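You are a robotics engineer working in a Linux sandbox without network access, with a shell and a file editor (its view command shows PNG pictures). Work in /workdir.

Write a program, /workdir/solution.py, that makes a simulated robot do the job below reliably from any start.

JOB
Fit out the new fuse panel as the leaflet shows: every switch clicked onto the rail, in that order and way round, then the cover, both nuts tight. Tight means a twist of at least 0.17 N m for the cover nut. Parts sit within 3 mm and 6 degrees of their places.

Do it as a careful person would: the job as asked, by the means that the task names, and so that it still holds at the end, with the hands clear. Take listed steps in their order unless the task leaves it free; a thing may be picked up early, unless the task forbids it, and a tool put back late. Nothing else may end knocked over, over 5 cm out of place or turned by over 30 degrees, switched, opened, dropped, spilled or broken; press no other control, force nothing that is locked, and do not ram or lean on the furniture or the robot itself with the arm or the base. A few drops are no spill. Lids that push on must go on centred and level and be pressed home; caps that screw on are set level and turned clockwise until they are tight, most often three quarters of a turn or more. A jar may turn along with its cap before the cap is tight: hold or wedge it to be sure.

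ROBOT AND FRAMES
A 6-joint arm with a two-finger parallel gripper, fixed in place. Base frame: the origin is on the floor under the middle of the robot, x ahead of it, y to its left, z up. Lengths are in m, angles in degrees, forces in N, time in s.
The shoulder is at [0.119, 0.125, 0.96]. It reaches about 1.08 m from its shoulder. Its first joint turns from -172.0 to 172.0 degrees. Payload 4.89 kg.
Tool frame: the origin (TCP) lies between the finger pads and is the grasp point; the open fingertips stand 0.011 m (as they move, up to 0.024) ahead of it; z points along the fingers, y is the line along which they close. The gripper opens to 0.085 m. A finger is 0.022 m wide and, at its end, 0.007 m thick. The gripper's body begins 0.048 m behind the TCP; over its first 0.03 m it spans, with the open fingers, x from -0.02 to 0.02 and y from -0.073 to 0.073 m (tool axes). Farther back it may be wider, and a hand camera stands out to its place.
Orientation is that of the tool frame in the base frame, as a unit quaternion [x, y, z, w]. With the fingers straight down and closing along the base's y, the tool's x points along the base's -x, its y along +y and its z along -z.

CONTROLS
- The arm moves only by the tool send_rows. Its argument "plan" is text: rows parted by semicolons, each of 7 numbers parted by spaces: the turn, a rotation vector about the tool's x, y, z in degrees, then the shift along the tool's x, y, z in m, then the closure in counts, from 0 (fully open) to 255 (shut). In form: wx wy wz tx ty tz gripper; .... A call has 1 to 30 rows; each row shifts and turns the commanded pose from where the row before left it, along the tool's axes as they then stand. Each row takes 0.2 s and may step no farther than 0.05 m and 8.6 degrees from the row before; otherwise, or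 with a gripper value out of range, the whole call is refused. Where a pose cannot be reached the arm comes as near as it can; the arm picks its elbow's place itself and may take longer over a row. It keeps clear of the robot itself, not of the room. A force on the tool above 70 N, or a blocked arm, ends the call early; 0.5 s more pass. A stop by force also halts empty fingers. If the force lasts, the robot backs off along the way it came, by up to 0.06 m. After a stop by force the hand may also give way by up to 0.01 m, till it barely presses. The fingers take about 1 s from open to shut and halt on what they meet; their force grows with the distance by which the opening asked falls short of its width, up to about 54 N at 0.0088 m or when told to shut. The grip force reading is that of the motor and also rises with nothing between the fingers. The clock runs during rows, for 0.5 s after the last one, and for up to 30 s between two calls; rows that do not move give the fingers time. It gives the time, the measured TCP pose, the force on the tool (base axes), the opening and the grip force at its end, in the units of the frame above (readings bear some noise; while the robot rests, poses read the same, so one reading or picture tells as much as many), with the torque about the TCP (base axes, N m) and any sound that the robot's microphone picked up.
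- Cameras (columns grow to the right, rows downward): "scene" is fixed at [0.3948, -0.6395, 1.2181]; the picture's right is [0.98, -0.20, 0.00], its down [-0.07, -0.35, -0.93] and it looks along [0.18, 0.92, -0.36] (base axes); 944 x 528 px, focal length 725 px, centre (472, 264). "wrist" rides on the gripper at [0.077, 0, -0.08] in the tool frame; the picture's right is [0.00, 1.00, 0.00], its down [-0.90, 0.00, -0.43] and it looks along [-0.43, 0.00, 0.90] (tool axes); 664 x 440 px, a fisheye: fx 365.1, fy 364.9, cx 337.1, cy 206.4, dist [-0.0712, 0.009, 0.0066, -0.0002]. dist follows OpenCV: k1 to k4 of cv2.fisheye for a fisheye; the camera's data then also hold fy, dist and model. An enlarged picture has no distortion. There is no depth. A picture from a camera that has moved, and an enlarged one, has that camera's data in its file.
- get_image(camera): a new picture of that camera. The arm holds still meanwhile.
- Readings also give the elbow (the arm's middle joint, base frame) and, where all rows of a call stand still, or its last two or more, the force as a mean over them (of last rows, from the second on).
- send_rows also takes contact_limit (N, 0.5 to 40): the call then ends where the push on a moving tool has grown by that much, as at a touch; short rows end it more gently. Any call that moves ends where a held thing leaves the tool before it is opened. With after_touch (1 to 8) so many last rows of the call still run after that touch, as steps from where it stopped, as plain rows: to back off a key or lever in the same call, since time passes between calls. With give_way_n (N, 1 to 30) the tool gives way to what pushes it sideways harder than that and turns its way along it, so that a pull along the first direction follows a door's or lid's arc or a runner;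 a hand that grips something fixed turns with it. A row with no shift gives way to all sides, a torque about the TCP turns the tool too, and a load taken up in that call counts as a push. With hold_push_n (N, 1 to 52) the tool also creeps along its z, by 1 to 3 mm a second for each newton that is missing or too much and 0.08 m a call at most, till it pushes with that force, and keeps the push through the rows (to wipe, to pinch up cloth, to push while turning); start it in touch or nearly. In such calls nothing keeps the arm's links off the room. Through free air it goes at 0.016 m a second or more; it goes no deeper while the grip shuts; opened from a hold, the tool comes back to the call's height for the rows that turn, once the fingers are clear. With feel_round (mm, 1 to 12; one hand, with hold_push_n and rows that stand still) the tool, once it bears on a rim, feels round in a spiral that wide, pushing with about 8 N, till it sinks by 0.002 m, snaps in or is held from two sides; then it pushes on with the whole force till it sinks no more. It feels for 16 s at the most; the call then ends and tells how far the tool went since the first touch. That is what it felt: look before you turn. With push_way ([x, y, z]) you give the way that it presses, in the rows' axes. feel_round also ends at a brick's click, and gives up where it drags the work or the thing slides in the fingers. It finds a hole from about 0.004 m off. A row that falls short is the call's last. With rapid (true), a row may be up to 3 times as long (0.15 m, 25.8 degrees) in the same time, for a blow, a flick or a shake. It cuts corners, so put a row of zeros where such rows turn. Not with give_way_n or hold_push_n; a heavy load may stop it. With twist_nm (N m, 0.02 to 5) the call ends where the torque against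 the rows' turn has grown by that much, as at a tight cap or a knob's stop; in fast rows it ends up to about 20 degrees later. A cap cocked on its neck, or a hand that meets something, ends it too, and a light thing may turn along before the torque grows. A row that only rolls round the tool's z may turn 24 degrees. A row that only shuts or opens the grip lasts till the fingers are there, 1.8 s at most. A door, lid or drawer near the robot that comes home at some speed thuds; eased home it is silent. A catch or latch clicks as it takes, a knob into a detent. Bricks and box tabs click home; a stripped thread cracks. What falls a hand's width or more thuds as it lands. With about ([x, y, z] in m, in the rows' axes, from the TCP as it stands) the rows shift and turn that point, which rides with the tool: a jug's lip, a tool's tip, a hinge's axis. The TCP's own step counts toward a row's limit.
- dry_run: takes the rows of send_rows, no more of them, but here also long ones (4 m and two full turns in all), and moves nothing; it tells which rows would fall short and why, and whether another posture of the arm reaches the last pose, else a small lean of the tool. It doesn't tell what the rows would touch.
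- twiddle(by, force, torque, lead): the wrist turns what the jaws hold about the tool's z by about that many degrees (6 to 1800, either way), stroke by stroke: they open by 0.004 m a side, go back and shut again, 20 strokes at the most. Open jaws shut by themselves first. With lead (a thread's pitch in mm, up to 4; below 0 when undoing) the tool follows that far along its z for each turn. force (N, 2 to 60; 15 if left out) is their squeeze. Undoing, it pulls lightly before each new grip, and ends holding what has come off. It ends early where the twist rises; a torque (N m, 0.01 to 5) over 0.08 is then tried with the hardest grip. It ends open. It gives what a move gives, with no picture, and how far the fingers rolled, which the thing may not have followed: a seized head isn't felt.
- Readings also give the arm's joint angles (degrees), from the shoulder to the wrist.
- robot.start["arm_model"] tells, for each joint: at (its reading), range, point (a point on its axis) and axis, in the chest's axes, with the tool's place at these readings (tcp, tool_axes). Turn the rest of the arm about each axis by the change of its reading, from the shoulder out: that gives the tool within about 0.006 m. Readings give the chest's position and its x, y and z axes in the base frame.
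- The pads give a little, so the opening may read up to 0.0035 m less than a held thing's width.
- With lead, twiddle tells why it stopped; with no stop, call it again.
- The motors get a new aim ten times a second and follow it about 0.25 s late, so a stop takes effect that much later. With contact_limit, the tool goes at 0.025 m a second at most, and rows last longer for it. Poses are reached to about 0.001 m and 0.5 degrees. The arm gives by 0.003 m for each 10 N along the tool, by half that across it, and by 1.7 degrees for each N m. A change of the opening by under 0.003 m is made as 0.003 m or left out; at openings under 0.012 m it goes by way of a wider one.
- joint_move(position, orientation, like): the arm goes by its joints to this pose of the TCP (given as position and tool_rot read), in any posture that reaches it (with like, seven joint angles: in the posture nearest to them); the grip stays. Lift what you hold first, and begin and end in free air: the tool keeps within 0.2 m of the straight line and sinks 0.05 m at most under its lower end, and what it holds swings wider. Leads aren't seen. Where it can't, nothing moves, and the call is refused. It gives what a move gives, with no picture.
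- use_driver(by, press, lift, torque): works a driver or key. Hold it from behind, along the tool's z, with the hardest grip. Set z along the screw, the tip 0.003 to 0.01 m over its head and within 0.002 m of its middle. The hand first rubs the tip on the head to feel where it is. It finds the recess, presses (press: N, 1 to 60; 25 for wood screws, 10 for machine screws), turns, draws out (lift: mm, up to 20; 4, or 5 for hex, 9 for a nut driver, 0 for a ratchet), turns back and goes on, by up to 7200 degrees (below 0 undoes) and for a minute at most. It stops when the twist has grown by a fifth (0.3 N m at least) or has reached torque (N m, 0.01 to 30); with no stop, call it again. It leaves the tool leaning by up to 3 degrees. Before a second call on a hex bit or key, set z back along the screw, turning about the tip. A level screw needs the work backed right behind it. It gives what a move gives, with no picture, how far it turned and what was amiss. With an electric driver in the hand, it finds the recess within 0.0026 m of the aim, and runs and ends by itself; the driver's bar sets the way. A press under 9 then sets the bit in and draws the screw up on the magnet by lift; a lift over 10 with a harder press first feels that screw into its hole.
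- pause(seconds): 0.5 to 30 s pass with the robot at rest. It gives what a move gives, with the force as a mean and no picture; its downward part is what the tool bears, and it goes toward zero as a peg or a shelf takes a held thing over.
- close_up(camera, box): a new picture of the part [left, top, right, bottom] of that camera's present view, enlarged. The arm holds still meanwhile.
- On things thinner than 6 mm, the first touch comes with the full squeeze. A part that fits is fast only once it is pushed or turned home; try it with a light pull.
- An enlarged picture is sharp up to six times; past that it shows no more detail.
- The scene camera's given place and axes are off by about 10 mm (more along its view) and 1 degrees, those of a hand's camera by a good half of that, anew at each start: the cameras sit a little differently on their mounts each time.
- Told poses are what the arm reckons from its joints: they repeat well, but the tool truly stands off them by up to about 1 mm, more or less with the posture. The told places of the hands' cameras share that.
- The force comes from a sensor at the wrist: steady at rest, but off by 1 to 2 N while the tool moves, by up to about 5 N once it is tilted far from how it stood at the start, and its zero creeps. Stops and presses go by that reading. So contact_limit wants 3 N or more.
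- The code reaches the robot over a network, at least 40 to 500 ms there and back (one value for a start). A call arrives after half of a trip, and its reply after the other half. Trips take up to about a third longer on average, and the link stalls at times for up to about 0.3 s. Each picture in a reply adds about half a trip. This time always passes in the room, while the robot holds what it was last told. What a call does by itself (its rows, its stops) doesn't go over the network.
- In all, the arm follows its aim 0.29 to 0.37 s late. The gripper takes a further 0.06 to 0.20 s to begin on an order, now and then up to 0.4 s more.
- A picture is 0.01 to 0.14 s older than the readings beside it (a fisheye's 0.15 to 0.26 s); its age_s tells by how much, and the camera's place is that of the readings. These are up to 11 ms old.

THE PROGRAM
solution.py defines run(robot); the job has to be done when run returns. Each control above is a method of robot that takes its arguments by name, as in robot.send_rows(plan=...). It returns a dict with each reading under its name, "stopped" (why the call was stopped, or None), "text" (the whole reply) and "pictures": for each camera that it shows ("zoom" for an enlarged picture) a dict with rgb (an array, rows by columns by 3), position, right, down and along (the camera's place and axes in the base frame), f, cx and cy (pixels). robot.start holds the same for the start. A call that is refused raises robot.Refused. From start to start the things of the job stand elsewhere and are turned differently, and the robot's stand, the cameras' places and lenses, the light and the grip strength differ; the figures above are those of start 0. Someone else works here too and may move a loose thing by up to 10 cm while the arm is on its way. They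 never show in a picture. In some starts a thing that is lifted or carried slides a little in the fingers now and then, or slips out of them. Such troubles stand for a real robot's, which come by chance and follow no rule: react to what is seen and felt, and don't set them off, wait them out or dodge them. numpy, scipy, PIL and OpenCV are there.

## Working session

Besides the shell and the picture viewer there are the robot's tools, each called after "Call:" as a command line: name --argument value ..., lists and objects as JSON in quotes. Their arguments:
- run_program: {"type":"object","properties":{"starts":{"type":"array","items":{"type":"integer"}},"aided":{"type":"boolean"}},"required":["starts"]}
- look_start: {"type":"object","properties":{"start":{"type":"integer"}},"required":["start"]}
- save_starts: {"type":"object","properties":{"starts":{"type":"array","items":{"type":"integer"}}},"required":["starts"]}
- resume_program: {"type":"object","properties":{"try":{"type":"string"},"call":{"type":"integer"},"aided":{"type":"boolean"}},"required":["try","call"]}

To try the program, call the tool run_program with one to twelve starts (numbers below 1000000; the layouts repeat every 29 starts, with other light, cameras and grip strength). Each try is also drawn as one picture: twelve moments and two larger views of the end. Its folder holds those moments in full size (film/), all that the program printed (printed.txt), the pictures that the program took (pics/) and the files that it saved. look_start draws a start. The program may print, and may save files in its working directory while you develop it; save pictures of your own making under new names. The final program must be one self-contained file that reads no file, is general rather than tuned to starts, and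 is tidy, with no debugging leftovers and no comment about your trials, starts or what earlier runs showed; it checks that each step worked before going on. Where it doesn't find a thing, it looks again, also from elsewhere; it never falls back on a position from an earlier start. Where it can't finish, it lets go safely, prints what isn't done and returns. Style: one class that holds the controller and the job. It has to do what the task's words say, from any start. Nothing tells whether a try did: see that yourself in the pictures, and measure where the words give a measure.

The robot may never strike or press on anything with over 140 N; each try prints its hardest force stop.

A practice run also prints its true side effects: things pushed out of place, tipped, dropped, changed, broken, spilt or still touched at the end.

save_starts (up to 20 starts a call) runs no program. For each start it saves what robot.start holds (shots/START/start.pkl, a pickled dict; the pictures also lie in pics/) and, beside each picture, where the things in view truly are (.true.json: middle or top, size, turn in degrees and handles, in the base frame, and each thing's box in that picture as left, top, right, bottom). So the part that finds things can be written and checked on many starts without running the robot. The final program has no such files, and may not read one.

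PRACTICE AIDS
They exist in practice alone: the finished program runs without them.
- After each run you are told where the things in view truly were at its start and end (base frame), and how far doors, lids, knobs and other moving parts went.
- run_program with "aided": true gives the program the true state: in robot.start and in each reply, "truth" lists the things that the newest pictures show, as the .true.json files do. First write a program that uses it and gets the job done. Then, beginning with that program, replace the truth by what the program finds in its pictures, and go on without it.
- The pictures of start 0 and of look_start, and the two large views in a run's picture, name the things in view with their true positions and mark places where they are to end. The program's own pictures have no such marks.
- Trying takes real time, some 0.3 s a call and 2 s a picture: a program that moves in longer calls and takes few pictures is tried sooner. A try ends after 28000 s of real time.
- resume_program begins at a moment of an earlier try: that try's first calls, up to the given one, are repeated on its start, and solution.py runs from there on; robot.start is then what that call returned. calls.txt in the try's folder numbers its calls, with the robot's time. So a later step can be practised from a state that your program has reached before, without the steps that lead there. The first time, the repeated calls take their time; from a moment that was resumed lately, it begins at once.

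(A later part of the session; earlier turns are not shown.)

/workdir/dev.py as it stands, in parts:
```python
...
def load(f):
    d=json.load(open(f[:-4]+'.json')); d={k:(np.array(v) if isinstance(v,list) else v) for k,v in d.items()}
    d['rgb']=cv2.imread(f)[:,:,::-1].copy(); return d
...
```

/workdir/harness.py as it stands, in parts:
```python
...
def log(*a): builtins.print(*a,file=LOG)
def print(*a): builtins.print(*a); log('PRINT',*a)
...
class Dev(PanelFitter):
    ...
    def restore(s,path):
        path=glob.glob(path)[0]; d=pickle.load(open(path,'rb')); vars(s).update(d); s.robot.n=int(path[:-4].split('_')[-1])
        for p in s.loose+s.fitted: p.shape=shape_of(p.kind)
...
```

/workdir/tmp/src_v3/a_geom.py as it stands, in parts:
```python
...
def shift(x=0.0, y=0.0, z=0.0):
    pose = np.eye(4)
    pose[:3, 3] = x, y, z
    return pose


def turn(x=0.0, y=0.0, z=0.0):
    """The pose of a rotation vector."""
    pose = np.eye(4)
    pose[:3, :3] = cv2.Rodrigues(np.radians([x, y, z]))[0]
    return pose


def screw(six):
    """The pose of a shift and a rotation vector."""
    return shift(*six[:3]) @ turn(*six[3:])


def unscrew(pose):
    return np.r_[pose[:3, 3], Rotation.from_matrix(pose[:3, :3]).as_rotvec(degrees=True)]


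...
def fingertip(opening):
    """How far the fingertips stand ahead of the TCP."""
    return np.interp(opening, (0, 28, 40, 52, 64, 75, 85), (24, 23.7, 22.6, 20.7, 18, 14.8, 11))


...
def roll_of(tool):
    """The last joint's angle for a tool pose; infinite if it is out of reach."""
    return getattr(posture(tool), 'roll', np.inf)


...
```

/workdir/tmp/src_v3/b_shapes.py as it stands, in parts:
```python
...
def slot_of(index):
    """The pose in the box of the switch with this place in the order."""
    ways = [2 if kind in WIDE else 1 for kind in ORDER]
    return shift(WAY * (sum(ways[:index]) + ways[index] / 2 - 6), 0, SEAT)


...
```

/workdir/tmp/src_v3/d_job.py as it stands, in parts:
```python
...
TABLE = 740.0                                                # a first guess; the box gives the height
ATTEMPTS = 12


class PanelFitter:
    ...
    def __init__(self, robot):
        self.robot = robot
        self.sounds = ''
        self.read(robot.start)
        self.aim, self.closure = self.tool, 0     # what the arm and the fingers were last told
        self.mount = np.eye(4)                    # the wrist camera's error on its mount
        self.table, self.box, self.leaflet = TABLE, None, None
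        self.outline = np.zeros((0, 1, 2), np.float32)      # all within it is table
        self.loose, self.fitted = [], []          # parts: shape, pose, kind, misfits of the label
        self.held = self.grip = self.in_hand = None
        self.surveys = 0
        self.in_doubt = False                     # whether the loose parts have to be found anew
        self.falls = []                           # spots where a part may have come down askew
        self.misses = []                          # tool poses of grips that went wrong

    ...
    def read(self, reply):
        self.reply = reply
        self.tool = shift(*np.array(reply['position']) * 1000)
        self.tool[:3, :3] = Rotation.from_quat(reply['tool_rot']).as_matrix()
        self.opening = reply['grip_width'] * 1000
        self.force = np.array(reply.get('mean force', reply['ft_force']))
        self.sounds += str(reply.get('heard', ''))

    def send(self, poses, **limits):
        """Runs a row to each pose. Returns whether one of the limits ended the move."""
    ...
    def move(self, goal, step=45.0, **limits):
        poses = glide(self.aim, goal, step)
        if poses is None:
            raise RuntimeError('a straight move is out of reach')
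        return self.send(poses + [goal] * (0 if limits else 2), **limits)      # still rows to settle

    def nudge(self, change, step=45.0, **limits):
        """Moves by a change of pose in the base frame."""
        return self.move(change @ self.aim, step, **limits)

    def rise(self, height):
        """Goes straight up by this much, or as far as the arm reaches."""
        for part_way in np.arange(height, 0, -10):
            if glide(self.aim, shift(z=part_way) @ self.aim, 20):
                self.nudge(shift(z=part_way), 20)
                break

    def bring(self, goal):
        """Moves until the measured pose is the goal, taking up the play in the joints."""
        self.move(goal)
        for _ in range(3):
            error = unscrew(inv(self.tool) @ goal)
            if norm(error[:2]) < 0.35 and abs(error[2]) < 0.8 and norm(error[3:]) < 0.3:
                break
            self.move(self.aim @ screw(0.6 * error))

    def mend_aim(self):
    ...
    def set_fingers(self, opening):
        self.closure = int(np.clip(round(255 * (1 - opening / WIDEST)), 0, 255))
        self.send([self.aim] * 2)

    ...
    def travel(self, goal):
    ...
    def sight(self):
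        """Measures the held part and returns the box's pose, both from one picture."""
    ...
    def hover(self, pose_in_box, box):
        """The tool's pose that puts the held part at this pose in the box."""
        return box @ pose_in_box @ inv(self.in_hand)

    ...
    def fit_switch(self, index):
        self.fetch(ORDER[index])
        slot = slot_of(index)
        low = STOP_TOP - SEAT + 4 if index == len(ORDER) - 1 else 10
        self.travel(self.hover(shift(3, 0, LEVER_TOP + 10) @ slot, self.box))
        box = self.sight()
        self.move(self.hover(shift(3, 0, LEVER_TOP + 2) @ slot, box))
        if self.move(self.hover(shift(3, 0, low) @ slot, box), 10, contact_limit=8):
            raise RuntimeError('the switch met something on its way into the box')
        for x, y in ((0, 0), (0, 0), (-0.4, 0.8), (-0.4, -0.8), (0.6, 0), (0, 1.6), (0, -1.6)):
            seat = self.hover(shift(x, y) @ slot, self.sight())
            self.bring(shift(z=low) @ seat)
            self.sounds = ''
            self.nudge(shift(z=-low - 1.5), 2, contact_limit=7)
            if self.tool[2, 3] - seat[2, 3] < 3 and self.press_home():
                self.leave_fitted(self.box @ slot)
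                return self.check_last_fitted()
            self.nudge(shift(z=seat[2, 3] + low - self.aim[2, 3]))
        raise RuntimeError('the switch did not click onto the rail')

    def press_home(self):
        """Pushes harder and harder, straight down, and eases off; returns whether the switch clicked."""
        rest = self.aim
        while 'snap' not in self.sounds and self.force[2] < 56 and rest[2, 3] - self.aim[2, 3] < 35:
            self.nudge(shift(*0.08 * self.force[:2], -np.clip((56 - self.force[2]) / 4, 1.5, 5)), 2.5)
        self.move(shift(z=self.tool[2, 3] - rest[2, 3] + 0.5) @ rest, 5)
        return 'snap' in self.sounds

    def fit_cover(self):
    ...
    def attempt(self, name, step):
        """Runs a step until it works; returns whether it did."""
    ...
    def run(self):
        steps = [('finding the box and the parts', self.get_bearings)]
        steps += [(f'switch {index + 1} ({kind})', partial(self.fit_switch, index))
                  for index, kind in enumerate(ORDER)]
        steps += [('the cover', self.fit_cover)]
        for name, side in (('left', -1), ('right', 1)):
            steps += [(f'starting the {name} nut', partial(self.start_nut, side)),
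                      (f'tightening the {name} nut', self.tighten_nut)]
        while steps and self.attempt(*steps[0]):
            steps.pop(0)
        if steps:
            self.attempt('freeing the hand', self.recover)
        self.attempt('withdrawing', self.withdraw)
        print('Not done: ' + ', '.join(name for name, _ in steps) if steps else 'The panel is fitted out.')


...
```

```bash
cd /workdir; sed -n 150,190p runs/038_start63/log.txt | cut -c1-200; echo ------; sed -n 170,215p runs/028_start6/log.txt | cut -c1-200; echo; grep -n thud runs/*/log.txt | cut -c1-180
```

```text
SIGHT #139
MEASURE_HELD #140
      fit dbl sup 0.63 n 211 [-0.06 -0.32  0.31 -0.   -0.34 -0.3 ]
      fit dbl sup 0.61 n 211 [-1.18  0.08 -0.37  0.47  0.9  -0.44]
   slide [ 0.26 -0.32 -0.21 -0.11 -0.33  0.  ] True
      fit box sup 0.73 n 454 [-0.21  0.12 -0.06  0.02 -0.04  0.01]
  #141 t331 3  [-51.4  -0.2 166.7] lag [ 0.3 -0.6 -0.1] [ 0.04 -0.18  0.15] F [-0.1  0.3 -1.5] w44.9    
  #142 t335 7 {'contact_limit': 8} [-51.6   0.4  97.1] lag [ 0.   0.1 -0.7] [-0.06 -0.22  0.15] F [-0.3 -0.1 -1.2] w44.9    
SIGHT #142
MEASURE_HELD #143
      fit dbl sup 0.66 n 123 [-0.56  0.01 -0.34  0.18  0.89 -0.24]
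      fit dbl sup 0.66 n 126 [ 0.95 -0.03 -0.21  0.15 -1.21  0.24]
   slide [-0.28 -0.53  0.13 -0.28  0.56  0.24] True
      fit box sup 0.64 n 356 [-0.12  0.07  0.14 -0.03 -0.   -0.05]
  #144 t337 3  [-54.3   0.6  97.9] lag [ 0.7 -0.1 -0.5] [ 0.11 -0.14 -0.13] F [ 0.8  0.3 -1.4] w44.9    
  #145 t339 3  [-54.3   1.   98.1] lag [ 1.2  0.2 -0.6] [ 0.18 -0.23 -0.21] F [ 2.4 -0.9 -1.5] w44.9    
  #146 t340 3  [-54.1   1.   98.4] lag [ 1.7  0.4 -0.5] [-0.2  -0.13  0.07] F [ 4.2 -0.2 -2. ] w44.9    
  #147 t342 3  [-54.5   0.5  98.4] lag [ 1.9  0.1 -0.5] [-0.06 -0.33 -0.41] F [ 5.2  1.5 -2.6] w44.9    
  #148 t344 6 {'contact_limit': 7} [-55.1   0.9  92.2] lag [1.3 0.5 0. ] [-0.04 -0.08 -0.01] F [ 0.4 -0.1 -1.9] w44.9 pop stopped in row 6: the force on the tool changed by  
  #149 t345 3  [-54.7   0.2  97.7] lag [ 1.7 -0.2 -0.7] [ 0.   -0.18 -0.01] F [ 3.6  0.3 -3. ] w44.9 snap   
SIGHT #149
MEASURE_HELD #150
      fit dbl sup 0.67 n 115 [-0.43  0.25 -0.38 -0.03  0.22 -0.07]
      fit dbl sup 0.66 n 114 [ 1.23  0.2  -0.15 -0.1  -2.07  0.42]
   slide [-0.12 -0.23  0.51 -0.25  0.78  0.32] True
      fit box sup 0.64 n 380 [-0.13  0.31  0.02 -0.11 -0.07  0.07]
  #151 t348 3  [-54.8   0.2  98.1] lag [ 0.2 -0.4 -0.5] [ 0.06  0.11 -0.18] F [ 0.7  0.  -2. ] w44.9    
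  #152 t349 3  [-54.1   1.3  99.1] lag [0.9 0.4 0.2] [-0.08 -0.02  0.08] F [-0.1  0.  -1.8] w44.9    
  #153 t351 3  [-54.8   0.7  98.9] lag [0.8 0.1 0.3] [-0.15 -0.07  0.08] F [ 1.1  0.3 -2.1] w44.9    
  #154 t353 6 {'contact_limit': 7} [-54.4   0.7  89.5] lag [1.1 0.2 2.4] [ 0.08  0.27 -0.07] F [1.8 1.4 2.8] w44.9    
PRESS_HOME #154
  #155 t355 5  [-54.4   0.9  89.2] lag [1.  0.2 7.1] [ 0.08  0.27 -0.07] F [ 1.8 -0.8 11.9] w44.9    
  #156 t357 5  [-54.5   1.2  88.8] lag [ 0.8  0.7 11.7] [ 0.08  0.27 -0.07] F [ 1.5 -3.2 21.8] w44.9    
  #157 t359 5  [-53.9   0.5  87.8] lag [ 1.2  0.2 15.7] [ 0.29  0.36 -0.06] F [ 1.5 -5.7 30.5] w44.9 snap   
  #158 t361 6  [-54.    0.4  87.8] lag [ 1.6 -0.1 -0.5] [ 0.29  0.36 -0.06] F [4.3 0.3 0.9] w44.9    
LET_GO #158
  #159 t363 2  [-53.9   0.4  87.8] lag [ 1.7 -0.1 -0.5] [ 0.29  0.36 -0.06] F [-0.   0.3 -0.2] w50.3    
  #160 t365 5  [-56.    0.4 148.1] lag [ 0.5 -0.4 -0.2] [-0.09  0.08  0.04] F [-0.2  0.1  0.1] w50.3    
IN_PLACE #160 black
      fit dbl sup 0.61 n 171 [ 0.09  0.25 -0.49  0.04  0.06  0.21]
   in place True
------
SIGHT #115
MEASURE_HELD #116
      fit brk sup 0.30 n 102 [ 0.28  0.07 -0.39 -0.   -0.58 -0.24]
      fit brk sup 0.61 n 98 [-1.67 -0.19 -6.41  0.17  1.49  0.39]
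   slide [-0.46 -0.65  6.44 -0.45  1.65 -0.46]
      fit box sup 0.65 n 473 [-0.34 -0.38  0.07  0.08 -0.1   0.09]
  #117 t259 3  [-23.6  -0.6 104.2] lag [ 0.3 -0.7 -0.3] [ 0.19 -0.18 -0.26] F [ 1.  -0.2 -1.4] w44.7   
  #118 t261 3  [-23.6  -0.1 103.9] lag [ 0.6 -0.7 -0.8] [-0.2   0.   -0.27] F [ 2.9 -1.2 -0.8] w44.7   
  #119 t263 3  [-23.3   0.3 104.2] lag [ 1.  -0.5 -0.9] [-0.28  0.11 -0.33] F [ 2.7 -1.  -1.7] w44.7   
  #120 t265 3  [-23.7   0.2 104.5] lag [ 1.1 -0.5 -0.7] [-0.29 -0.37 -0.04] F [ 3.2 -0.1 -2.2] w44.7   
  #121 t267 6 {'contact_limit': 7} [-23.2   0.7  95.1] lag [ 1.6 -0.   1.4] [-0.08 -0.28 -0.03] F [ 4.  -0.5  2.4] w44.7   
PRESS_HOME #121
  #122 t269 5  [-23.2   0.7  94.8] lag [ 1.6 -0.   6.1] [-0.08 -0.28 -0.03] F [ 5.2 -1.7 12.7] w44.7   
  #123 t271 5  [-23.2   0.5  94.3] lag [ 1.6 -0.2 10.6] [-0.14 -0.43 -0.03] F [ 4.3 -3.8 23.4] w44.7   
  #124 t274 5  [-23.    0.   93.8] lag [ 1.8 -0.6 15.1] [ 0.13 -0.19 -0.03] F [ 3.8 -8.6 34.4] w44.7   
  #125 t276 4  [-22.9   0.1  93.8] lag [ 1.8 -0.6 19. ] [ 0.09 -0.09 -0.03] F [ 3.7 -9.8 41.4] w44.7   
  #126 t277 3  [-22.7   0.2  93.7] lag [ 2.1 -0.5 21. ] [ 0.09 -0.09 -0.03] F [  3.5 -10.7  45.9] w44.7   
  #127 t279 3  [-21.8   0.3  92.7] lag [ 3.  -0.4 21.5] [ 0.07 -0.34 -0.03] F [  4.9 -11.7  48.2] w44.7   
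  #128 t282 7  [-23.6  -0.2  92.8] lag [ 1.1 -0.9 -0.4] [ 0.    0.12 -0.03] F [ 6.8 -0.7 -0.2] w44.7 snap  
  #129 t284 3  [-23.7  -0.2 103.2] lag [ 1.1 -0.9 -1.3] [-0.02 -0.13 -0.03] F [ 4.1 -0.  -4. ] w44.7 pop  
SIGHT #129
MEASURE_HELD #130
      fit brk sup 0.64 n 103 [ 1.01  0.04  0.79  0.21 -0.76 -0.  ]
      fit brk sup 0.68 n 103 [ 1.1   0.28  1.64  0.09 -1.41 -0.07]
   slide [ 0.13 -0.5   4.68 -0.55  0.24 -0.38]
      fit box sup 0.64 n 472 [-0.08 -0.3   0.06  0.09 -0.12  0.09]
  #131 t286 3  [-23.1  -0.2 102.5] lag [-0.2 -0.3 -0.3] [ 0.04 -0.43  0.18] F [ 3.4  1.1 -0.3] w44.7   
  #132 t288 3  [-23.1  -0.2 102.5] lag [-0.3 -0.5 -0.4] [ 0.07 -0.69  0.28] F [ 2.6  0.8 -0.6] w44.7   
  #133 t290 3  [-22.9  -0.4 102.5] lag [-0.1 -0.8 -0.6] [ 0.05 -0.84  0.03] F [ 3.5  0.1 -0.8] w44.7   
  #134 t292 3  [-22.6  -0.  102.2] lag [ 0.2 -0.7 -1. ] [-0.08 -0.71  0.28] F [ 4.1  0.5 -1.4] w44.7   
  #135 t294 6 {'contact_limit': 7} [-22.4   0.1  93.8] lag [ 0.5 -0.6  0. ] [ 0.02 -0.67  0.17] F [2.4 1.  0.1] w44.7  stopped in row 6: the force on the tool changed by 
PRESS_HOME #135
  #136 t296 5  [-22.    0.5  93.6] lag [ 0.8 -0.2  4.8] [-0.07 -0.46 -0.09] F [ 3.6 -2.1 10.8] w44.7   
  #137 t298 5  [-22.1   0.6  93.3] lag [ 0.7 -0.1  9.5] [-0.13 -0.61 -0.09] F [ 4.4 -3.  21.2] w44.7   
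  #138 t301 5  [-22.5  -0.2  92.5] lag [ 0.3 -0.9 13.7] [ 0.23 -0.58 -0.09] F [ 1.7 -7.9 31.2] w44.7 snap  
  #139 t303 5  [-22.7  -0.2  92.6] lag [ 0.1 -0.9 -0.4] [ 0.23 -0.58 -0.09] F [ 4.4 -0.3  0.5] w44.7   
LET_GO #139
  #140 t305 2  [-22.6  -0.3  92.6] lag [ 0.2 -1.  -0.4] [ 0.34 -0.54 -0.09] F [0.1 0.3 0.2] w54.0   
  #141 t307 5  [-23.6   0.3 152.8] lag [-1.1 -0.9 -0.2] [-0.09 -0.1  -0.19] F [-0.3 -0.2 -0.3] w54.0   
FIT_SWITCH #141 3
PICK #141 grey
  #142 t309 2  [-23.5   0.4 152.7] lag [-1.  -0.8 -0.3] [-0.09 -0.1  -0.19] F [-0.1 -0.1 -0.6] w54.0   
  #143 t312 13  [397.5  20.8 130.2] lag [-0.1 -1.6 -0.4] [0.09 0.07 0.08] F [-0.  -0.1  0. ] w54.0   
CONFIRM #143 grey
      fit brk sup 0.65 n 210 [-0.4  -0.43 -0.35  0.   -0.   -0.28]
      fit nut sup 0.85 n 71 [-0.37 -0.89 -0.03 -0.   -0.    0.  ]

runs/029_start6/log.txt:770:  #488 t1073 36  [314.3 -59.5 127.4] lag [0. 0. 0.] [-0.  0.  0.] F [ 0.6  0.6 -0.5] w0.0 thud stopped in row 7: the held thing left the tool; th  
runs/032_start12/log.txt:326:  #220 t396 15  [132.3   0.5 186.4] lag [0. 0. 0.] [-0.  0. -0.] F [ 0.1 -0.4  0.1] w0.0 thud stopped in row 7: the held thing left the tool; th  
runs/032_start12/log.txt:761:  #494 t864 13  [245.4   2.1 188.8] lag [0. 0. 0.] [ 0.  0. -0.] F [ 0.4 -0.5  0.2] w4.3 thud stopped in row 9: the held thing left the tool; th  
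runs/032_start12/log.txt:1108:  #801 t1447 36  [164.  -27.  136.4] lag [0. 0. 0.] [-0.  0. -0.] F [ 0.7 -0.7  0.2] w0.0 thud stopped in row 30: the held thing left the tool; t  
runs/032_start14/log.txt:211:  #204 t388 52  [327.8  96.1 172. ] lag [0. 0. 0.] [ 0. -0. -0.] F [-0.   0.3 -0.1] w14.8 thud stopped in row 18: the held thing left the tool; t  
runs/032_start17/log.txt:421:  #328 t665 24  [-301.4   27.3  163.2] lag [0. 0. 0.] [-0. -0.  0.] F [ 1.7 -0.8 -0.8] w14.4 thud stopped in row 18: the held thing left the tool; t  
runs/032_start17/log.txt:454:  #397 t811 33  [-232.6  117.4  185.7] lag [0. 0. 0.] [ 0. -0. -0.] F [-1.8 -0.2 -0.1] w13.6 thud stopped in row 7: the held thing left the tool; th  
runs/032_start17/log.txt:1075:  #807 t1663 25  [-114.9   90.7  145.4] lag [0. 0. 0.] [ 0.  0. -0.] F [-2.1 -1.   0.1] w0.0 thud stopped in row 7: the held thing left the tool; th  
runs/035_start21/log.txt:37:  #100 t250 34  [233.1  66.7 131.9] lag [0. 0. 0.] [ 0.  0. -0.] F [-0.2  0.2  0.2] w21.2 thud stopped in row 5: the held thing left the tool; th  
runs/035_start21/log.txt:164:  #358 t1038 19  [299.5 -58.2 186.8] lag [0. 0. 0.] [-0.  0.  0.] F [-0.1  0.6 -0.2] w26.8 thud stopped in row 5: the held thing left the tool; th  
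runs/035_start21/log.txt:845:  #917 t2480 16  [-85.7  26.7 186. ] lag [0. 0. 0.] [-0.  0. -0.] F [-1.1  0.4  0.2] w0.0 thud stopped in row 9: the held thing left the tool; th  
runs/037_start60/log.txt:459:  #361 t748 17  [-192.6 -146.3   62.3] lag [0. 0. 0.] [-0.  0.  0.] F [-0.3 -1.3  1. ] w16.7 thud stopped in row 15: the held thing left the tool; t  
runs/037_start60/log.txt:899:  #667 t1322 37  [-199.    29.8  134.1] lag [0. 0. 0.] [ 0. -0. -0.] F [-0.4 -0.7  0.1] w0.0 thud stopped in row 21: the held thing left the tool; t  
runs/038_start62/log.txt:186:  #156 t314 54  [-244.1   55.2  153.6] lag [0. 0. 0.] [-0.  0. -0.] F [ 1.2 -0.2  0.5] w26.0 thud stopped in row 30: the held thing left the tool; t  
```

```bash
cd /workdir; cat > tmp/t_ins.py <<'E'
import sys,glob,re,numpy as np
np.set_printoptions(precision=1,suppress=True,linewidth=200)
def vecs(l): return [np.array(v.split(),float) for v in re.findall(r'\[([-\d. e+]*)\]',l)]
rows=[]
for d in sorted(glob.glob('/workdir/runs/*')):
    n=int(d.split('/')[-1].split('_')[0])
    if not int(sys.argv[1])<=n<=int(sys.argv[-1]): continue
    L=open(d+'/log.txt').read().split('\n'); idx=None; k=0
    for i,l in enumerate(L):
        m=re.match(r'STEP #\d+ switch (\d+)',l)
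        if m: idx=int(m.group(1)); k=0
        if l.startswith('   slide'): slide=vecs(l)[0]
        if l.startswith('  #') and "'contact_limit': 7" in l:
            k+=1
            pre=vecs(L[i-1]); touch=vecs(l); ok=L[i+1].startswith('PRESS_HOME')
            j=i+2
            while ok and L[j].startswith('  #'): j+=1
            snap=ok and any('snap' in x for x in L[i:j])
            rows.append((d.split('/')[-1],idx,k,ok,snap,pre,touch,vecs(L[j-2]) if ok else None,vecs(L[j-1]) if ok else None,slide))
W=[2,2]+[1]*8
slot=lambda i:18.2*(sum(W[:i-1])+W[i-1]/2-6)+(0 if i<3 else 4.5)
print(len(rows),'tries; first-try snaps',sum(r[4] and r[2]==1 for r in rows),'of',sum(r[2]==1 for r in rows))
for r in rows:
    if not r[4]: print('miss',r[0],r[1],r[2],r[3],'pre',r[5][0]-[slot(r[1]),0,0],r[5][3],'touch',r[6][0]-[slot(r[1]),0,0],r[6][3],'slide',r[9])
for i in range(1,11):
    R=[r for r in rows if r[1]==i and r[4]]
    if not R: continue
    f=lambda g:'%5.1f±%.1f'%(np.mean([g(r) for r in R]),np.std([g(r) for r in R]))
    print(i,len(R),'pre x',f(lambda r:r[5][0][0]-slot(i)),'Fx',f(lambda r:r[5][3][0]),'max %.1f'%max(abs(r[5][3][0]) for r in R),'| touch x',f(lambda r:r[6][0][0]-slot(i)),'Fx',f(lambda r:r[6][3][0]),'| snap x',f(lambda r:r[7][0][0]-slot(i)),'Fx',f(lambda r:r[7][3][0]),'Fz',f(lambda r:r[7][3][2]),'| eased x',f(lambda r:r[8][0][0]-slot(i)),'Fx',f(lambda r:r[8][3][0]),'Fy',f(lambda r:r[8][3][1]),'tilt',f(lambda r:r[9][4]))
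R=[r for r in rows if r[4]]
print(np.sort([r[5][3][0] for r in R])[-40:]); print('snapF',np.percentile([r[7][3][2] for r in R],[0,1,5,25,50,75,95,100]))
E
python3 tmp/t_ins.py 32 38
```

```text
248 tries; first-try snaps 235 of 240
miss 032_start15 7 1 False pre [ 0.3 -0.1 98.7] [ 3.5  0.3 -1.7] touch [ 0.  -0.2 94.7] [ 3.5  0.6 -1.2] slide [ 1.   0.   0.9  0.2 -1.1 -0. ]
miss 037_start27 3 1 False pre [-0.   0.7 99.2] [ 3.5 -0.9 -1.4] touch [ 0.1  0.7 91.8] [ 3.1 -1.6 -2. ] slide [-0.1 -0.1  0.7  0.2 -0.3  0.1]
miss 038_start62 2 1 False pre [-0.7  0.2 98.3] [ 5.7 -1.6 -2.3] touch [-0.6 -0.2 94.5] [ 3.6  0.2 -2.9] slide [-0.7 -0.2  0.8 -0.3  1.   0.2]
miss 038_start63 2 1 False pre [ 0.1  0.5 98.4] [ 5.2  1.5 -2.6] touch [-0.5  0.9 92.2] [ 0.4 -0.1 -1.9] slide [-0.3 -0.5  0.1 -0.3  0.6  0.2]
miss 038_start65 10 1 False pre [ -0.6   0.6 120.1] [4.2 0.4 0.1] touch [-0.5  0.7 92.4] [ 3.9  0.6 -2.4] slide [-0.3 -0.6  0.8 -0.  -0.6 -0.2]
miss 038_start65 10 2 False pre [ -0.9   0.2 121. ] [ 5.5 -0.8 -1.1] touch [ -1.2   0.7 103.4] [ 4.6  0.2 -2.5] slide [-0.4 -0.5  0.6  0.1 -0.5 -0.2]
miss 038_start65 10 3 False pre [ -0.7   1.4 120.1] [ 6.1  0.  -2.1] touch [ -0.9   1.9 107.6] [ 3.1 -0.3 -2.3] slide [-0.5 -0.6  0.8 -0.1 -0.7 -0.2]
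miss 038_start65 10 4 False pre [ -0.8  -0.3 120.5] [ 5.7  1.3 -3. ] touch [ -0.8  -0.5 118.7] [ 4.4 -0.1 -1.9] slide [-0.4 -0.4  0.8 -0.1 -0.6 -0.2]
1 24 pre x   0.2±0.8 Fx   1.1±1.1 max 3.0 | touch x   0.3±0.8 Fx   0.8±1.2 | snap x   0.2±0.7 Fx  -0.7±1.2 Fz  35.1±5.5 | eased x   0.2±0.7 Fx   1.5±1.6 Fy  -1.8±1.4 tilt  -0.5±0.3
2 24 pre x   0.0±0.7 Fx   2.5±1.4 max 4.7 | touch x   0.1±0.6 Fx   1.6±1.5 | snap x   0.2±0.7 Fx  -0.4±1.5 Fz  32.8±6.8 | eased x   0.1±0.7 Fx   3.3±1.1 Fy  -0.7±1.8 tilt  -0.4±0.7
3 24 pre x   0.3±0.6 Fx   2.5±1.6 max 5.7 | touch x   0.2±0.6 Fx   2.1±1.5 | snap x   0.4±0.5 Fx  -0.0±1.5 Fz  25.9±4.8 | eased x   0.3±0.5 Fx   3.2±1.6 Fy  -0.2±1.4 tilt  -0.7±0.2
4 24 pre x   0.2±0.5 Fx   2.4±1.2 max 4.4 | touch x   0.3±0.5 Fx   1.9±1.2 | snap x   0.4±0.4 Fx  -0.3±1.4 Fz  25.0±6.3 | eased x   0.3±0.4 Fx   2.6±1.7 Fy  -0.9±1.6 tilt  -0.6±0.2
5 24 pre x   0.2±0.5 Fx   2.4±1.2 max 6.1 | touch x   0.2±0.5 Fx   2.0±1.2 | snap x   0.4±0.5 Fx   0.2±1.7 Fz  23.2±7.3 | eased x   0.3±0.6 Fx   3.1±1.3 Fy  -0.4±1.9 tilt  -0.6±0.6
6 24 pre x   0.3±0.5 Fx   2.0±1.6 max 5.5 | touch x   0.3±0.5 Fx   1.7±1.6 | snap x   0.4±0.4 Fx  -0.4±1.4 Fz  23.2±5.5 | eased x   0.4±0.4 Fx   3.2±2.0 Fy   0.1±1.4 tilt  -0.6±0.5
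7 24 pre x   0.2±0.4 Fx   2.5±1.1 max 4.2 | touch x   0.3±0.4 Fx   2.4±1.3 | snap x   0.4±0.4 Fx  -1.0±1.1 Fz  25.8±5.1 | eased x   0.3±0.4 Fx   2.6±1.3 Fy  -0.8±2.1 tilt  -0.8±0.3
8 24 pre x   0.4±0.4 Fx   2.5±1.4 max 5.1 | touch x   0.4±0.4 Fx   2.3±1.5 | snap x   0.5±0.5 Fx  -0.4±1.0 Fz  23.8±4.9 | eased x   0.5±0.4 Fx   3.0±1.6 Fy  -0.4±1.5 tilt  -0.6±0.5
9 24 pre x   0.6±0.4 Fx   2.8±1.2 max 4.5 | touch x   0.6±0.4 Fx   2.2±1.6 | snap x   0.6±0.4 Fx  -0.5±1.3 Fz  23.1±3.4 | eased x   0.5±0.4 Fx   3.1±1.4 Fy  -0.7±1.0 tilt  -0.9±0.3
10 24 pre x   0.2±0.5 Fx   1.3±1.3 max 3.2 | touch x   0.2±0.4 Fx   1.2±1.5 | snap x   0.4±0.4 Fx  -1.2±1.4 Fz  24.1±4.2 | eased x   0.4±0.4 Fx   2.1±1.8 Fy  -0.0±1.6 tilt  -0.3±0.5
[3.6 3.6 3.6 3.6 3.6 3.6 3.7 3.7 3.7 3.8 3.8 3.9 3.9 4.  4.  4.  4.1 4.1 4.1 4.2 4.2 4.2 4.2 4.3 4.3 4.3 4.3 4.3 4.4 4.4 4.5 4.5 4.5 4.6 4.7 5.  5.1 5.5 5.7 6.1]
snapF [ 4.4 13.1 17.5 21.6 24.3 30.7 39.2 45.8]
```

```bash
cd /workdir; cat > tmp/t_ins2.py <<'E'
import sys,glob,re,pickle,numpy as np
from types import SimpleNamespace
np.set_printoptions(precision=1,suppress=True,linewidth=200)
def vecs(l): return [np.array(v.split(),float) for v in re.findall(r'\[([-\d. e+]*)\]',l)]
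W=[2,2]+[1]*8
slot=lambda i:18.2*(sum(W[:i-1])+W[i-1]/2-6)+(0 if i<3 else 4.5)
rows=[]
for d in sorted(glob.glob('/workdir/runs/*')):
    n=int(d.split('/')[-1].split('_')[0])
    if not int(sys.argv[1])<=n<=int(sys.argv[-1]): continue
    L=open(d+'/log.txt').read().split('\n'); idx=None; k=0
    for i,l in enumerate(L):
        m=re.match(r'STEP #\d+ switch (\d+)',l)
        if m: idx=int(m.group(1)); k=0
        if l.startswith('   slide'): slide=vecs(l)[0]; si=i
        if l.startswith('MEASURE_HELD'): vn=int(l.split('#')[1])
        if l.startswith('  #') and "'contact_limit': 7" in l:
            k+=1
            if k>1 or not L[i+1].startswith('PRESS_HOME'): continue
            first=vecs(next(x for x in L[si:] if x.startswith('  #')))
            j=i+2
            while L[j].startswith('  #'): j+=1
            e=vecs(L[j-1]); v=pickle.load(open(d+'/view%d.pkl'%vn,'rb'))
            yaw=int(v.tool[0,0]-v.tool[1,0]>0)
            goal=first[0]-first[1]; pre=vecs(L[i-1])
            rows.append((d.split('/')[-1],idx,yaw,goal[0]-slot(idx),e[0][0]-slot(idx),e[3][0],e[0][0]-goal[0],e[0][1]-goal[1],e[3][1],slide[0],slide[4],pre[3][0],slide[2]))
for yaw in (0,1):
  for lo,hi in ((1,1),(2,2),(3,9),(10,10)):
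    R=np.array([r[3:] for r in rows if r[2]==yaw and lo<=r[1]<=hi])
    if len(R): print(yaw,lo,hi,len(R),' '.join('%s %.2f±%.2f'%(n,m,s) for n,m,s in zip('goal eased Fx dx dy Fy slidex tilt preFx slidez'.split(),R.mean(0),R.std(0))))
R=np.array([r[3:] for r in rows if r[2]==0]); print(np.percentile(R[:,3],[0,1,5,25,50,75,95,99,100]))
for run in sorted({r[0] for r in rows}):
    R=np.array([r[3:] for r in rows if r[0]==run]); print(run,'dx',R[:,3],'tilt',R[:,7])
E
python3 tmp/t_ins2.py 32 38
```

```text
0 1 1 23 goal 0.17±0.73 eased 0.29±0.66 Fx 1.59±1.64 dx 0.12±0.18 dy -0.28±0.23 Fy -1.83±1.35 slidex 0.23±0.58 tilt -0.51±0.25 preFx 1.18±1.11 slidez 1.46±2.23
0 2 2 22 goal -0.18±0.67 eased 0.15±0.69 Fx 3.26±1.08 dx 0.33±0.22 dy -0.34±0.19 Fy -0.84±1.81 slidex -0.05±0.49 tilt -0.48±0.60 preFx 2.57±1.43 slidez 1.18±1.53
0 3 9 166 goal 0.07±0.45 eased 0.37±0.46 Fx 2.97±1.59 dx 0.30±0.18 dy -0.14±0.20 Fy -0.47±1.62 slidex 0.23±0.42 tilt -0.70±0.41 preFx 2.42±1.36 slidez 0.93±1.13
0 10 10 23 goal 0.05±0.43 eased 0.38±0.38 Fx 1.99±1.77 dx 0.33±0.21 dy -0.08±0.21 Fy 0.01±1.59 slidex 0.17±0.45 tilt -0.30±0.55 preFx 1.27±1.29 slidez 1.00±1.45
1 1 1 1 goal -0.70±0.00 eased -1.00±0.00 Fx 0.40±0.00 dx -0.30±0.00 dy 0.00±0.00 Fy -0.10±0.00 slidex 0.77±0.00 tilt -0.18±0.00 preFx 0.10±0.00 slidez 0.99±0.00
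[-0.2 -0.2  0.   0.1  0.3  0.4  0.6  0.8  0.9]
032_start12 dx [0.1 0.9 0.1 0.6 0.2 0.4 0.7 0.4 0.1 0.1] tilt [-0.7  1.2 -0.9 -0.4 -0.6 -0.8 -1.  -0.8 -0.7 -0.5]
032_start14 dx [0.1 0.3 0.3 0.3 0.6 0.1 0.3 0.2 0.  0.2] tilt [-0.8 -0.9 -0.7 -0.7 -0.9 -0.9 -0.8 -0.8 -0.9 -0.3]
032_start15 dx [0.3 0.2 0.4 0.6 0.3 0.3 0.3 0.1 0. ] tilt [-0.9 -0.4 -0.9 -0.8 -0.8 -1.2 -0.5 -0.9 -0.8]
032_start16 dx [0.  0.1 0.5 0.2 0.1 0.4 0.4 0.6 0.  0.5] tilt [-0.6 -0.7 -0.7 -0.6 -0.6 -0.9 -0.8 -0.5 -0.8  0.4]
032_start17 dx [-0.   0.   0.1  0.4  0.1  0.1  0.1  0.2  0.2  0. ] tilt [-0.7 -0.8 -0.6 -0.4 -0.7 -0.5 -1.7 -0.4 -0.8 -0.5]
032_start18 dx [0.1 0.2 0.4 0.1 0.2 0.3 0.2 0.2 0.2 0.2] tilt [-0.6 -0.4 -0.9 -0.8 -0.5 -0.7 -0.7 -0.8 -1.  -0.4]
035_start19 dx [0.1 0.3 0.2 0.3 0.2 0.4 0.1 0.3 0.4 0.3] tilt [-0.5 -0.4 -0.6 -0.5 -0.8 -0.9 -0.6 -0.5 -1.  -0.5]
035_start21 dx [-0.2  0.2  0.2  0.3  0.2  0.3  0.4  0.3  0.   0.2] tilt [-0.6 -0.6 -0.9 -0.5 -0.3 -0.5 -0.5 -0.6 -1.  -0.5]
035_start22 dx [0.2 0.8 0.2 0.4 0.3 0.1 0.6 0.3 0.2 0.8] tilt [-0.1  1.5 -0.8 -0.6 -0.7 -0.7 -1.1 -0.6 -0.8  1.2]
035_start23 dx [0.1 0.5 0.2 0.5 0.3 0.3 0.4 0.7 0.4 0.5] tilt [-0.6 -0.8 -0.5 -0.7 -0.6 -1.  -0.9 -0.6 -0.8 -0.1]
035_start24 dx [0.1 0.4 0.4 0.3 0.4 0.3 0.4 0.6 0.1 0.5] tilt [-0.3 -0.6 -0.7 -0.8 -0.4 -0.9 -0.7 -0.9 -1.1 -0.6]
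035_start26 dx [ 0.1  0.2 -0.2  0.4  0.3  0.3  0.1  0.3  0.4  0.2] tilt [-0.6 -0.6 -0.8 -0.6 -0.4 -0.9 -0.8 -0.6 -1.  -0.4]
037_start20 dx [0.2 0.3 0.5 0.3 0.4 0.2 0.1 0.1 0.4 0.2] tilt [-0.4 -0.8 -1.  -0.7 -0.7 -0.8 -0.8 -0.6 -0.7 -0.5]
037_start25 dx [0.2 0.5 0.2 0.1 0.5 0.1 0.1 0.3 0.4 0.2] tilt [-0.5 -1.1 -0.8 -0.7 -0.5 -0.5 -0.9 -0.5 -0.8 -0.8]
037_start27 dx [ 0.   0.2 -0.2  0.3  0.2  0.3  0.4  0.2  0.3] tilt [-0.6 -0.8 -0.7 -1.6 -0.5 -1.  -0.7 -0.5 -0.7]
037_start28 dx [-0.   0.2  0.2  0.4  0.2  0.1  0.2  0.   0.   0.2] tilt [-0.4 -0.7 -0.6 -0.3 -0.5 -0.9 -0.7 -0.8 -1.1 -0.3]
037_start58 dx [0.2 0.  0.3 0.4 0.5 0.3 0.7 0.5 0.5 0.8] tilt [-0.5 -0.7 -0.7 -0.8 -0.6 -0.7 -0.5 -0.6 -0.9  0.8]
037_start60 dx [-0.3  0.5 -0.1  0.1  0.5  0.2  0.4  0.   0.2  0.2] tilt [-0.2 -0.5 -0.7 -0.7 -1.6 -0.3 -0.5  1.6 -1.1 -0.6]
038_start61 dx [-0.   0.2  0.6  0.4  0.2  0.2  0.5  0.6  0.2  0.6] tilt [-0.9 -0.7 -0.8 -0.8 -0.3 -0.7 -0.7 -0.5 -0.7 -0.6]
038_start62 dx [0.8 0.4 0.1 0.7 0.7 0.3 0.4 0.4 0.4] tilt [ 0.3 -0.8 -1.  -0.9  1.7 -1.  -1.  -0.9  0.8]
038_start63 dx [0.  0.4 0.3 0.3 0.3 0.4 0.6 0.3 0.4] tilt [-0.3 -0.7 -0.8 -0.5 -1.  -0.8 -1.  -0.8 -0.9]
038_start64 dx [-0.   0.4  0.3  0.5  0.2  0.5  0.4  0.1 -0.1  0.3] tilt [-0.5 -0.6 -0.9 -0.7 -0.8 -1.  -0.6 -0.6 -0.7 -0.5]
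038_start65 dx [ 0.2  0.4  0.5  0.3  0.3  0.6  0.4  0.1 -0. ] tilt [-0.5 -0.7 -0.7 -0.4 -1.1 -0.4 -0.7 -1.1 -0.8]
038_start66 dx [ 0.1  0.4  0.6  0.5 -0.1  0.5  0.5  0.5  0.1  0.5] tilt [-0.4 -0.6 -0.3 -0.3  1.8 -0.3 -0.6 -0.7 -2.  -0.6]
```

```bash
cd /workdir; python3 - <<'E'
p='src/d_job.py'; s=open(p).read()
def rep(a,b):
    global s
    assert s.count(a)==1,(s.count(a),a); s=s.replace(a,b)
rep("ATTEMPTS = 12\n","ATTEMPTS = 12\nSHY = 0.6                                                    # a switch is aimed so far off its neighbour\n")
rep("""        self.mount = np.eye(4)                    # the wrist""","""        self.idle = self.force                    # the force reading in free air
        self.mount = np.eye(4)                    # the wrist""")
rep('''        """Moves until the measured pose is the goal, taking up the play in the joints."""
        self.move(goal)
        for _ in range(3):
            error = unscrew(inv(self.tool) @ goal)
            if norm(error[:2]) < 0.35 and abs(error[2]) < 0.8 and norm(error[3:]) < 0.3:
                break
            self.move(self.aim @ screw(0.6 * error))
''','''        """Moves until the measured pose is the goal, which gives way to a push from the side."""
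        self.move(goal)
        for tries_left in range(5, 0, -1):
            push, error = (self.force - self.idle)[:2], unscrew(inv(self.tool) @ goal)
            if norm(push) > 1.5:
                goal = shift(*0.2 * push) @ goal
                self.nudge(shift(*0.2 * push))
            elif tries_left > 2 and max(norm(error[:2]) / 0.35, abs(error[2]) / 0.8, norm(error[3:]) / 0.3) > 1:
                self.move(self.aim @ screw(0.6 * error))          # takes up the play in the joints
            else:
                break
''')
rep('''            self.move(goal)

    # ------------------------------------------------------------ looking''','''            self.move(goal)
        self.idle = self.force

    # ------------------------------------------------------------ looking''')
rep('''        slot = slot_of(index)
''','''        slot, clicks = slot_of(index), self.clicks() + 1
''')
rep('''self.hover(shift(x, y) @ slot, self.sight())''','''self.hover(shift(SHY + x, y) @ slot, self.sight())''')
rep('''            self.sounds = ''
            self.nudge(shift(z=-low - 1.5)''','''            self.nudge(shift(z=-low - 1.5)''')
rep("self.press_home():","self.press_home(clicks):")
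rep('''    def press_home(self):
        """Pushes harder and harder, straight down, and eases off; returns whether the switch clicked."""
        rest = self.aim
        while 'snap' not in self.sounds and self.force''','''    def clicks(self):
        """The switches heard to snap onto the rail, less those heard to pop off it."""
        return self.sounds.count('snap') - self.sounds.count('pop')

    def press_home(self, clicks):
        """Pushes down harder and harder, and eases off; returns whether it came to so many clicks."""
        rest = self.aim
        while self.clicks() < clicks and self.force''')
rep('''        return 'snap' in self.sounds
''','''        return self.clicks() >= clicks

    def secure_switches(self):
        """If a switch was heard to pop off the rail, presses each one home with the shut fingers."""
        if 'pop' not in self.sounds:
            return
        self.set_fingers(0)
        for part in self.fitted[:len(ORDER)]:
            label = part.pose @ shift(0, 5, NOSE_TOP + fingertip(0))
            tool = min((label @ turn(z=yaw) @ DOWN for yaw in (-90, 90)), key=lambda pose: abs(roll_of(pose)))
            self.travel(shift(z=14) @ tool)
            self.move(shift(z=-2) @ tool, 2, contact_limit=6)
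            self.press_home(self.clicks() + 1)
            self.rise(20)
        self.sounds = ''
''')
rep("""        steps += [('the cover', self.fit_cover)]
""","""        steps += [('securing the switches', self.secure_switches), ('the cover', self.fit_cover)]
""")
open(p,'w').write(s)
E
cat > solution.py <<'E'
exec(open('/workdir/harness.py').read())
class Exp(Dev):
    def fit_switch(s,i):
        global SHY
        SHY={4:0.6,5:1.2,6:1.8,7:2.4,8:0.6,9:0.6}[i]; log('SHY',SHY)
        Dev.fit_switch(s,i)
    def read(s,r):
        Dev.read(s,r)
        if r.get('heard'): log('HEARD',repr(r['heard']),[l for l in r['text'].split('\n') if 'heard' in l])
    def press_home(s,clicks):
        if s.step.startswith('switch 9'):      # leave this one unclicked, and lean on its neighbour there and back in one call
            a=s.aim; d=s.box[:3,0]
            s.send([shift(*-d*k)@a for k in (1,2,3,3,3,2,1,0,0,1,2,3,3,3,2,1,0,0)]); s.sounds+='pop'
            return True
        return Dev.press_home(s,clicks)
    def fit_cover(s): raise SystemExit
def run(robot):
    s=Exp(robot); s.restore('/workdir/runs/038_start66/state_switch-5*_249.pkl'); s.sounds=''
    try:
        for i in range(4,10): s.attempt('switch %d'%(i+1),partial(s.fit_switch,i))
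        s.attempt('securing',s.secure_switches)
    finally: log('sounds',s.sounds)
E
```

```text
(no output)
```

Call:
resume_program --try "runs/038_start66" --call 249

```text
start 66: the program ran to its end; ended at 839 s after 248 calls; force stops 0; side effects: none; picture: runs/039_start66/film.png
truly, at the start (base frame, m): fuse panel cover middle [0.507, 0.119, 0.749], turned -46.0 degrees; main switch middle [0.84, 0.076, 0.758], turned -4.0 degrees; earth trip switch middle [0.404, 0.59, 0.758], turned -8.0 degrees; grey breaker middle [0.444, 0.4, 0.779], turned -63.0 degrees; grey breaker middle [0.958, -0.041, 0.779], turned -42.0 degrees; blue breaker middle [0.64, -0.078, 0.779], turned -46.0 degrees; blue breaker middle [0.482, 0.501, 0.779], turned -13.0 degrees; orange breaker middle [0.78, -0.078, 0.779], turned -61.0 degrees; green breaker middle [0.33, 0.244, 0.779], turned -45.0 degrees; yellow breaker middle [0.33, 0.341, 0.779], turned -39.0 degrees; green breaker middle [0.876, 0.001, 0.779], turned -66.0 degrees; cover nut middle [0.541, 0.404, 0.747], turned -127.0 degrees; cover nut middle [0.832, -0.129, 0.747], turned -156.0 degrees
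truly, at the end (base frame, m): fuse panel cover middle [0.507, 0.119, 0.749], turned -46.0 degrees; main switch middle [0.586, 0.291, 0.796], turned -45.0 degrees; earth trip switch middle [0.612, 0.265, 0.796], turned -45.0 degrees; grey breaker middle [0.631, 0.246, 0.796], turned -45.0 degrees; grey breaker middle [0.644, 0.233, 0.796], turned -45.0 degrees; blue breaker middle [0.657, 0.22, 0.796], turned -45.0 degrees; blue breaker middle [0.67, 0.207, 0.796], turned -45.0 degrees; orange breaker middle [0.683, 0.194, 0.796], turned -45.0 degrees; green breaker middle [0.721, 0.155, 0.796], turned -45.0 degrees; yellow breaker middle [0.708, 0.168, 0.796], turned -45.0 degrees; green breaker middle [0.696, 0.181, 0.796], turned -45.0 degrees; cover nut middle [0.832, -0.129, 0.747], turned -156.0 degrees; fuse panel leaflet middle [0.874, 0.391, 0.873], turned -57.0 degrees
```

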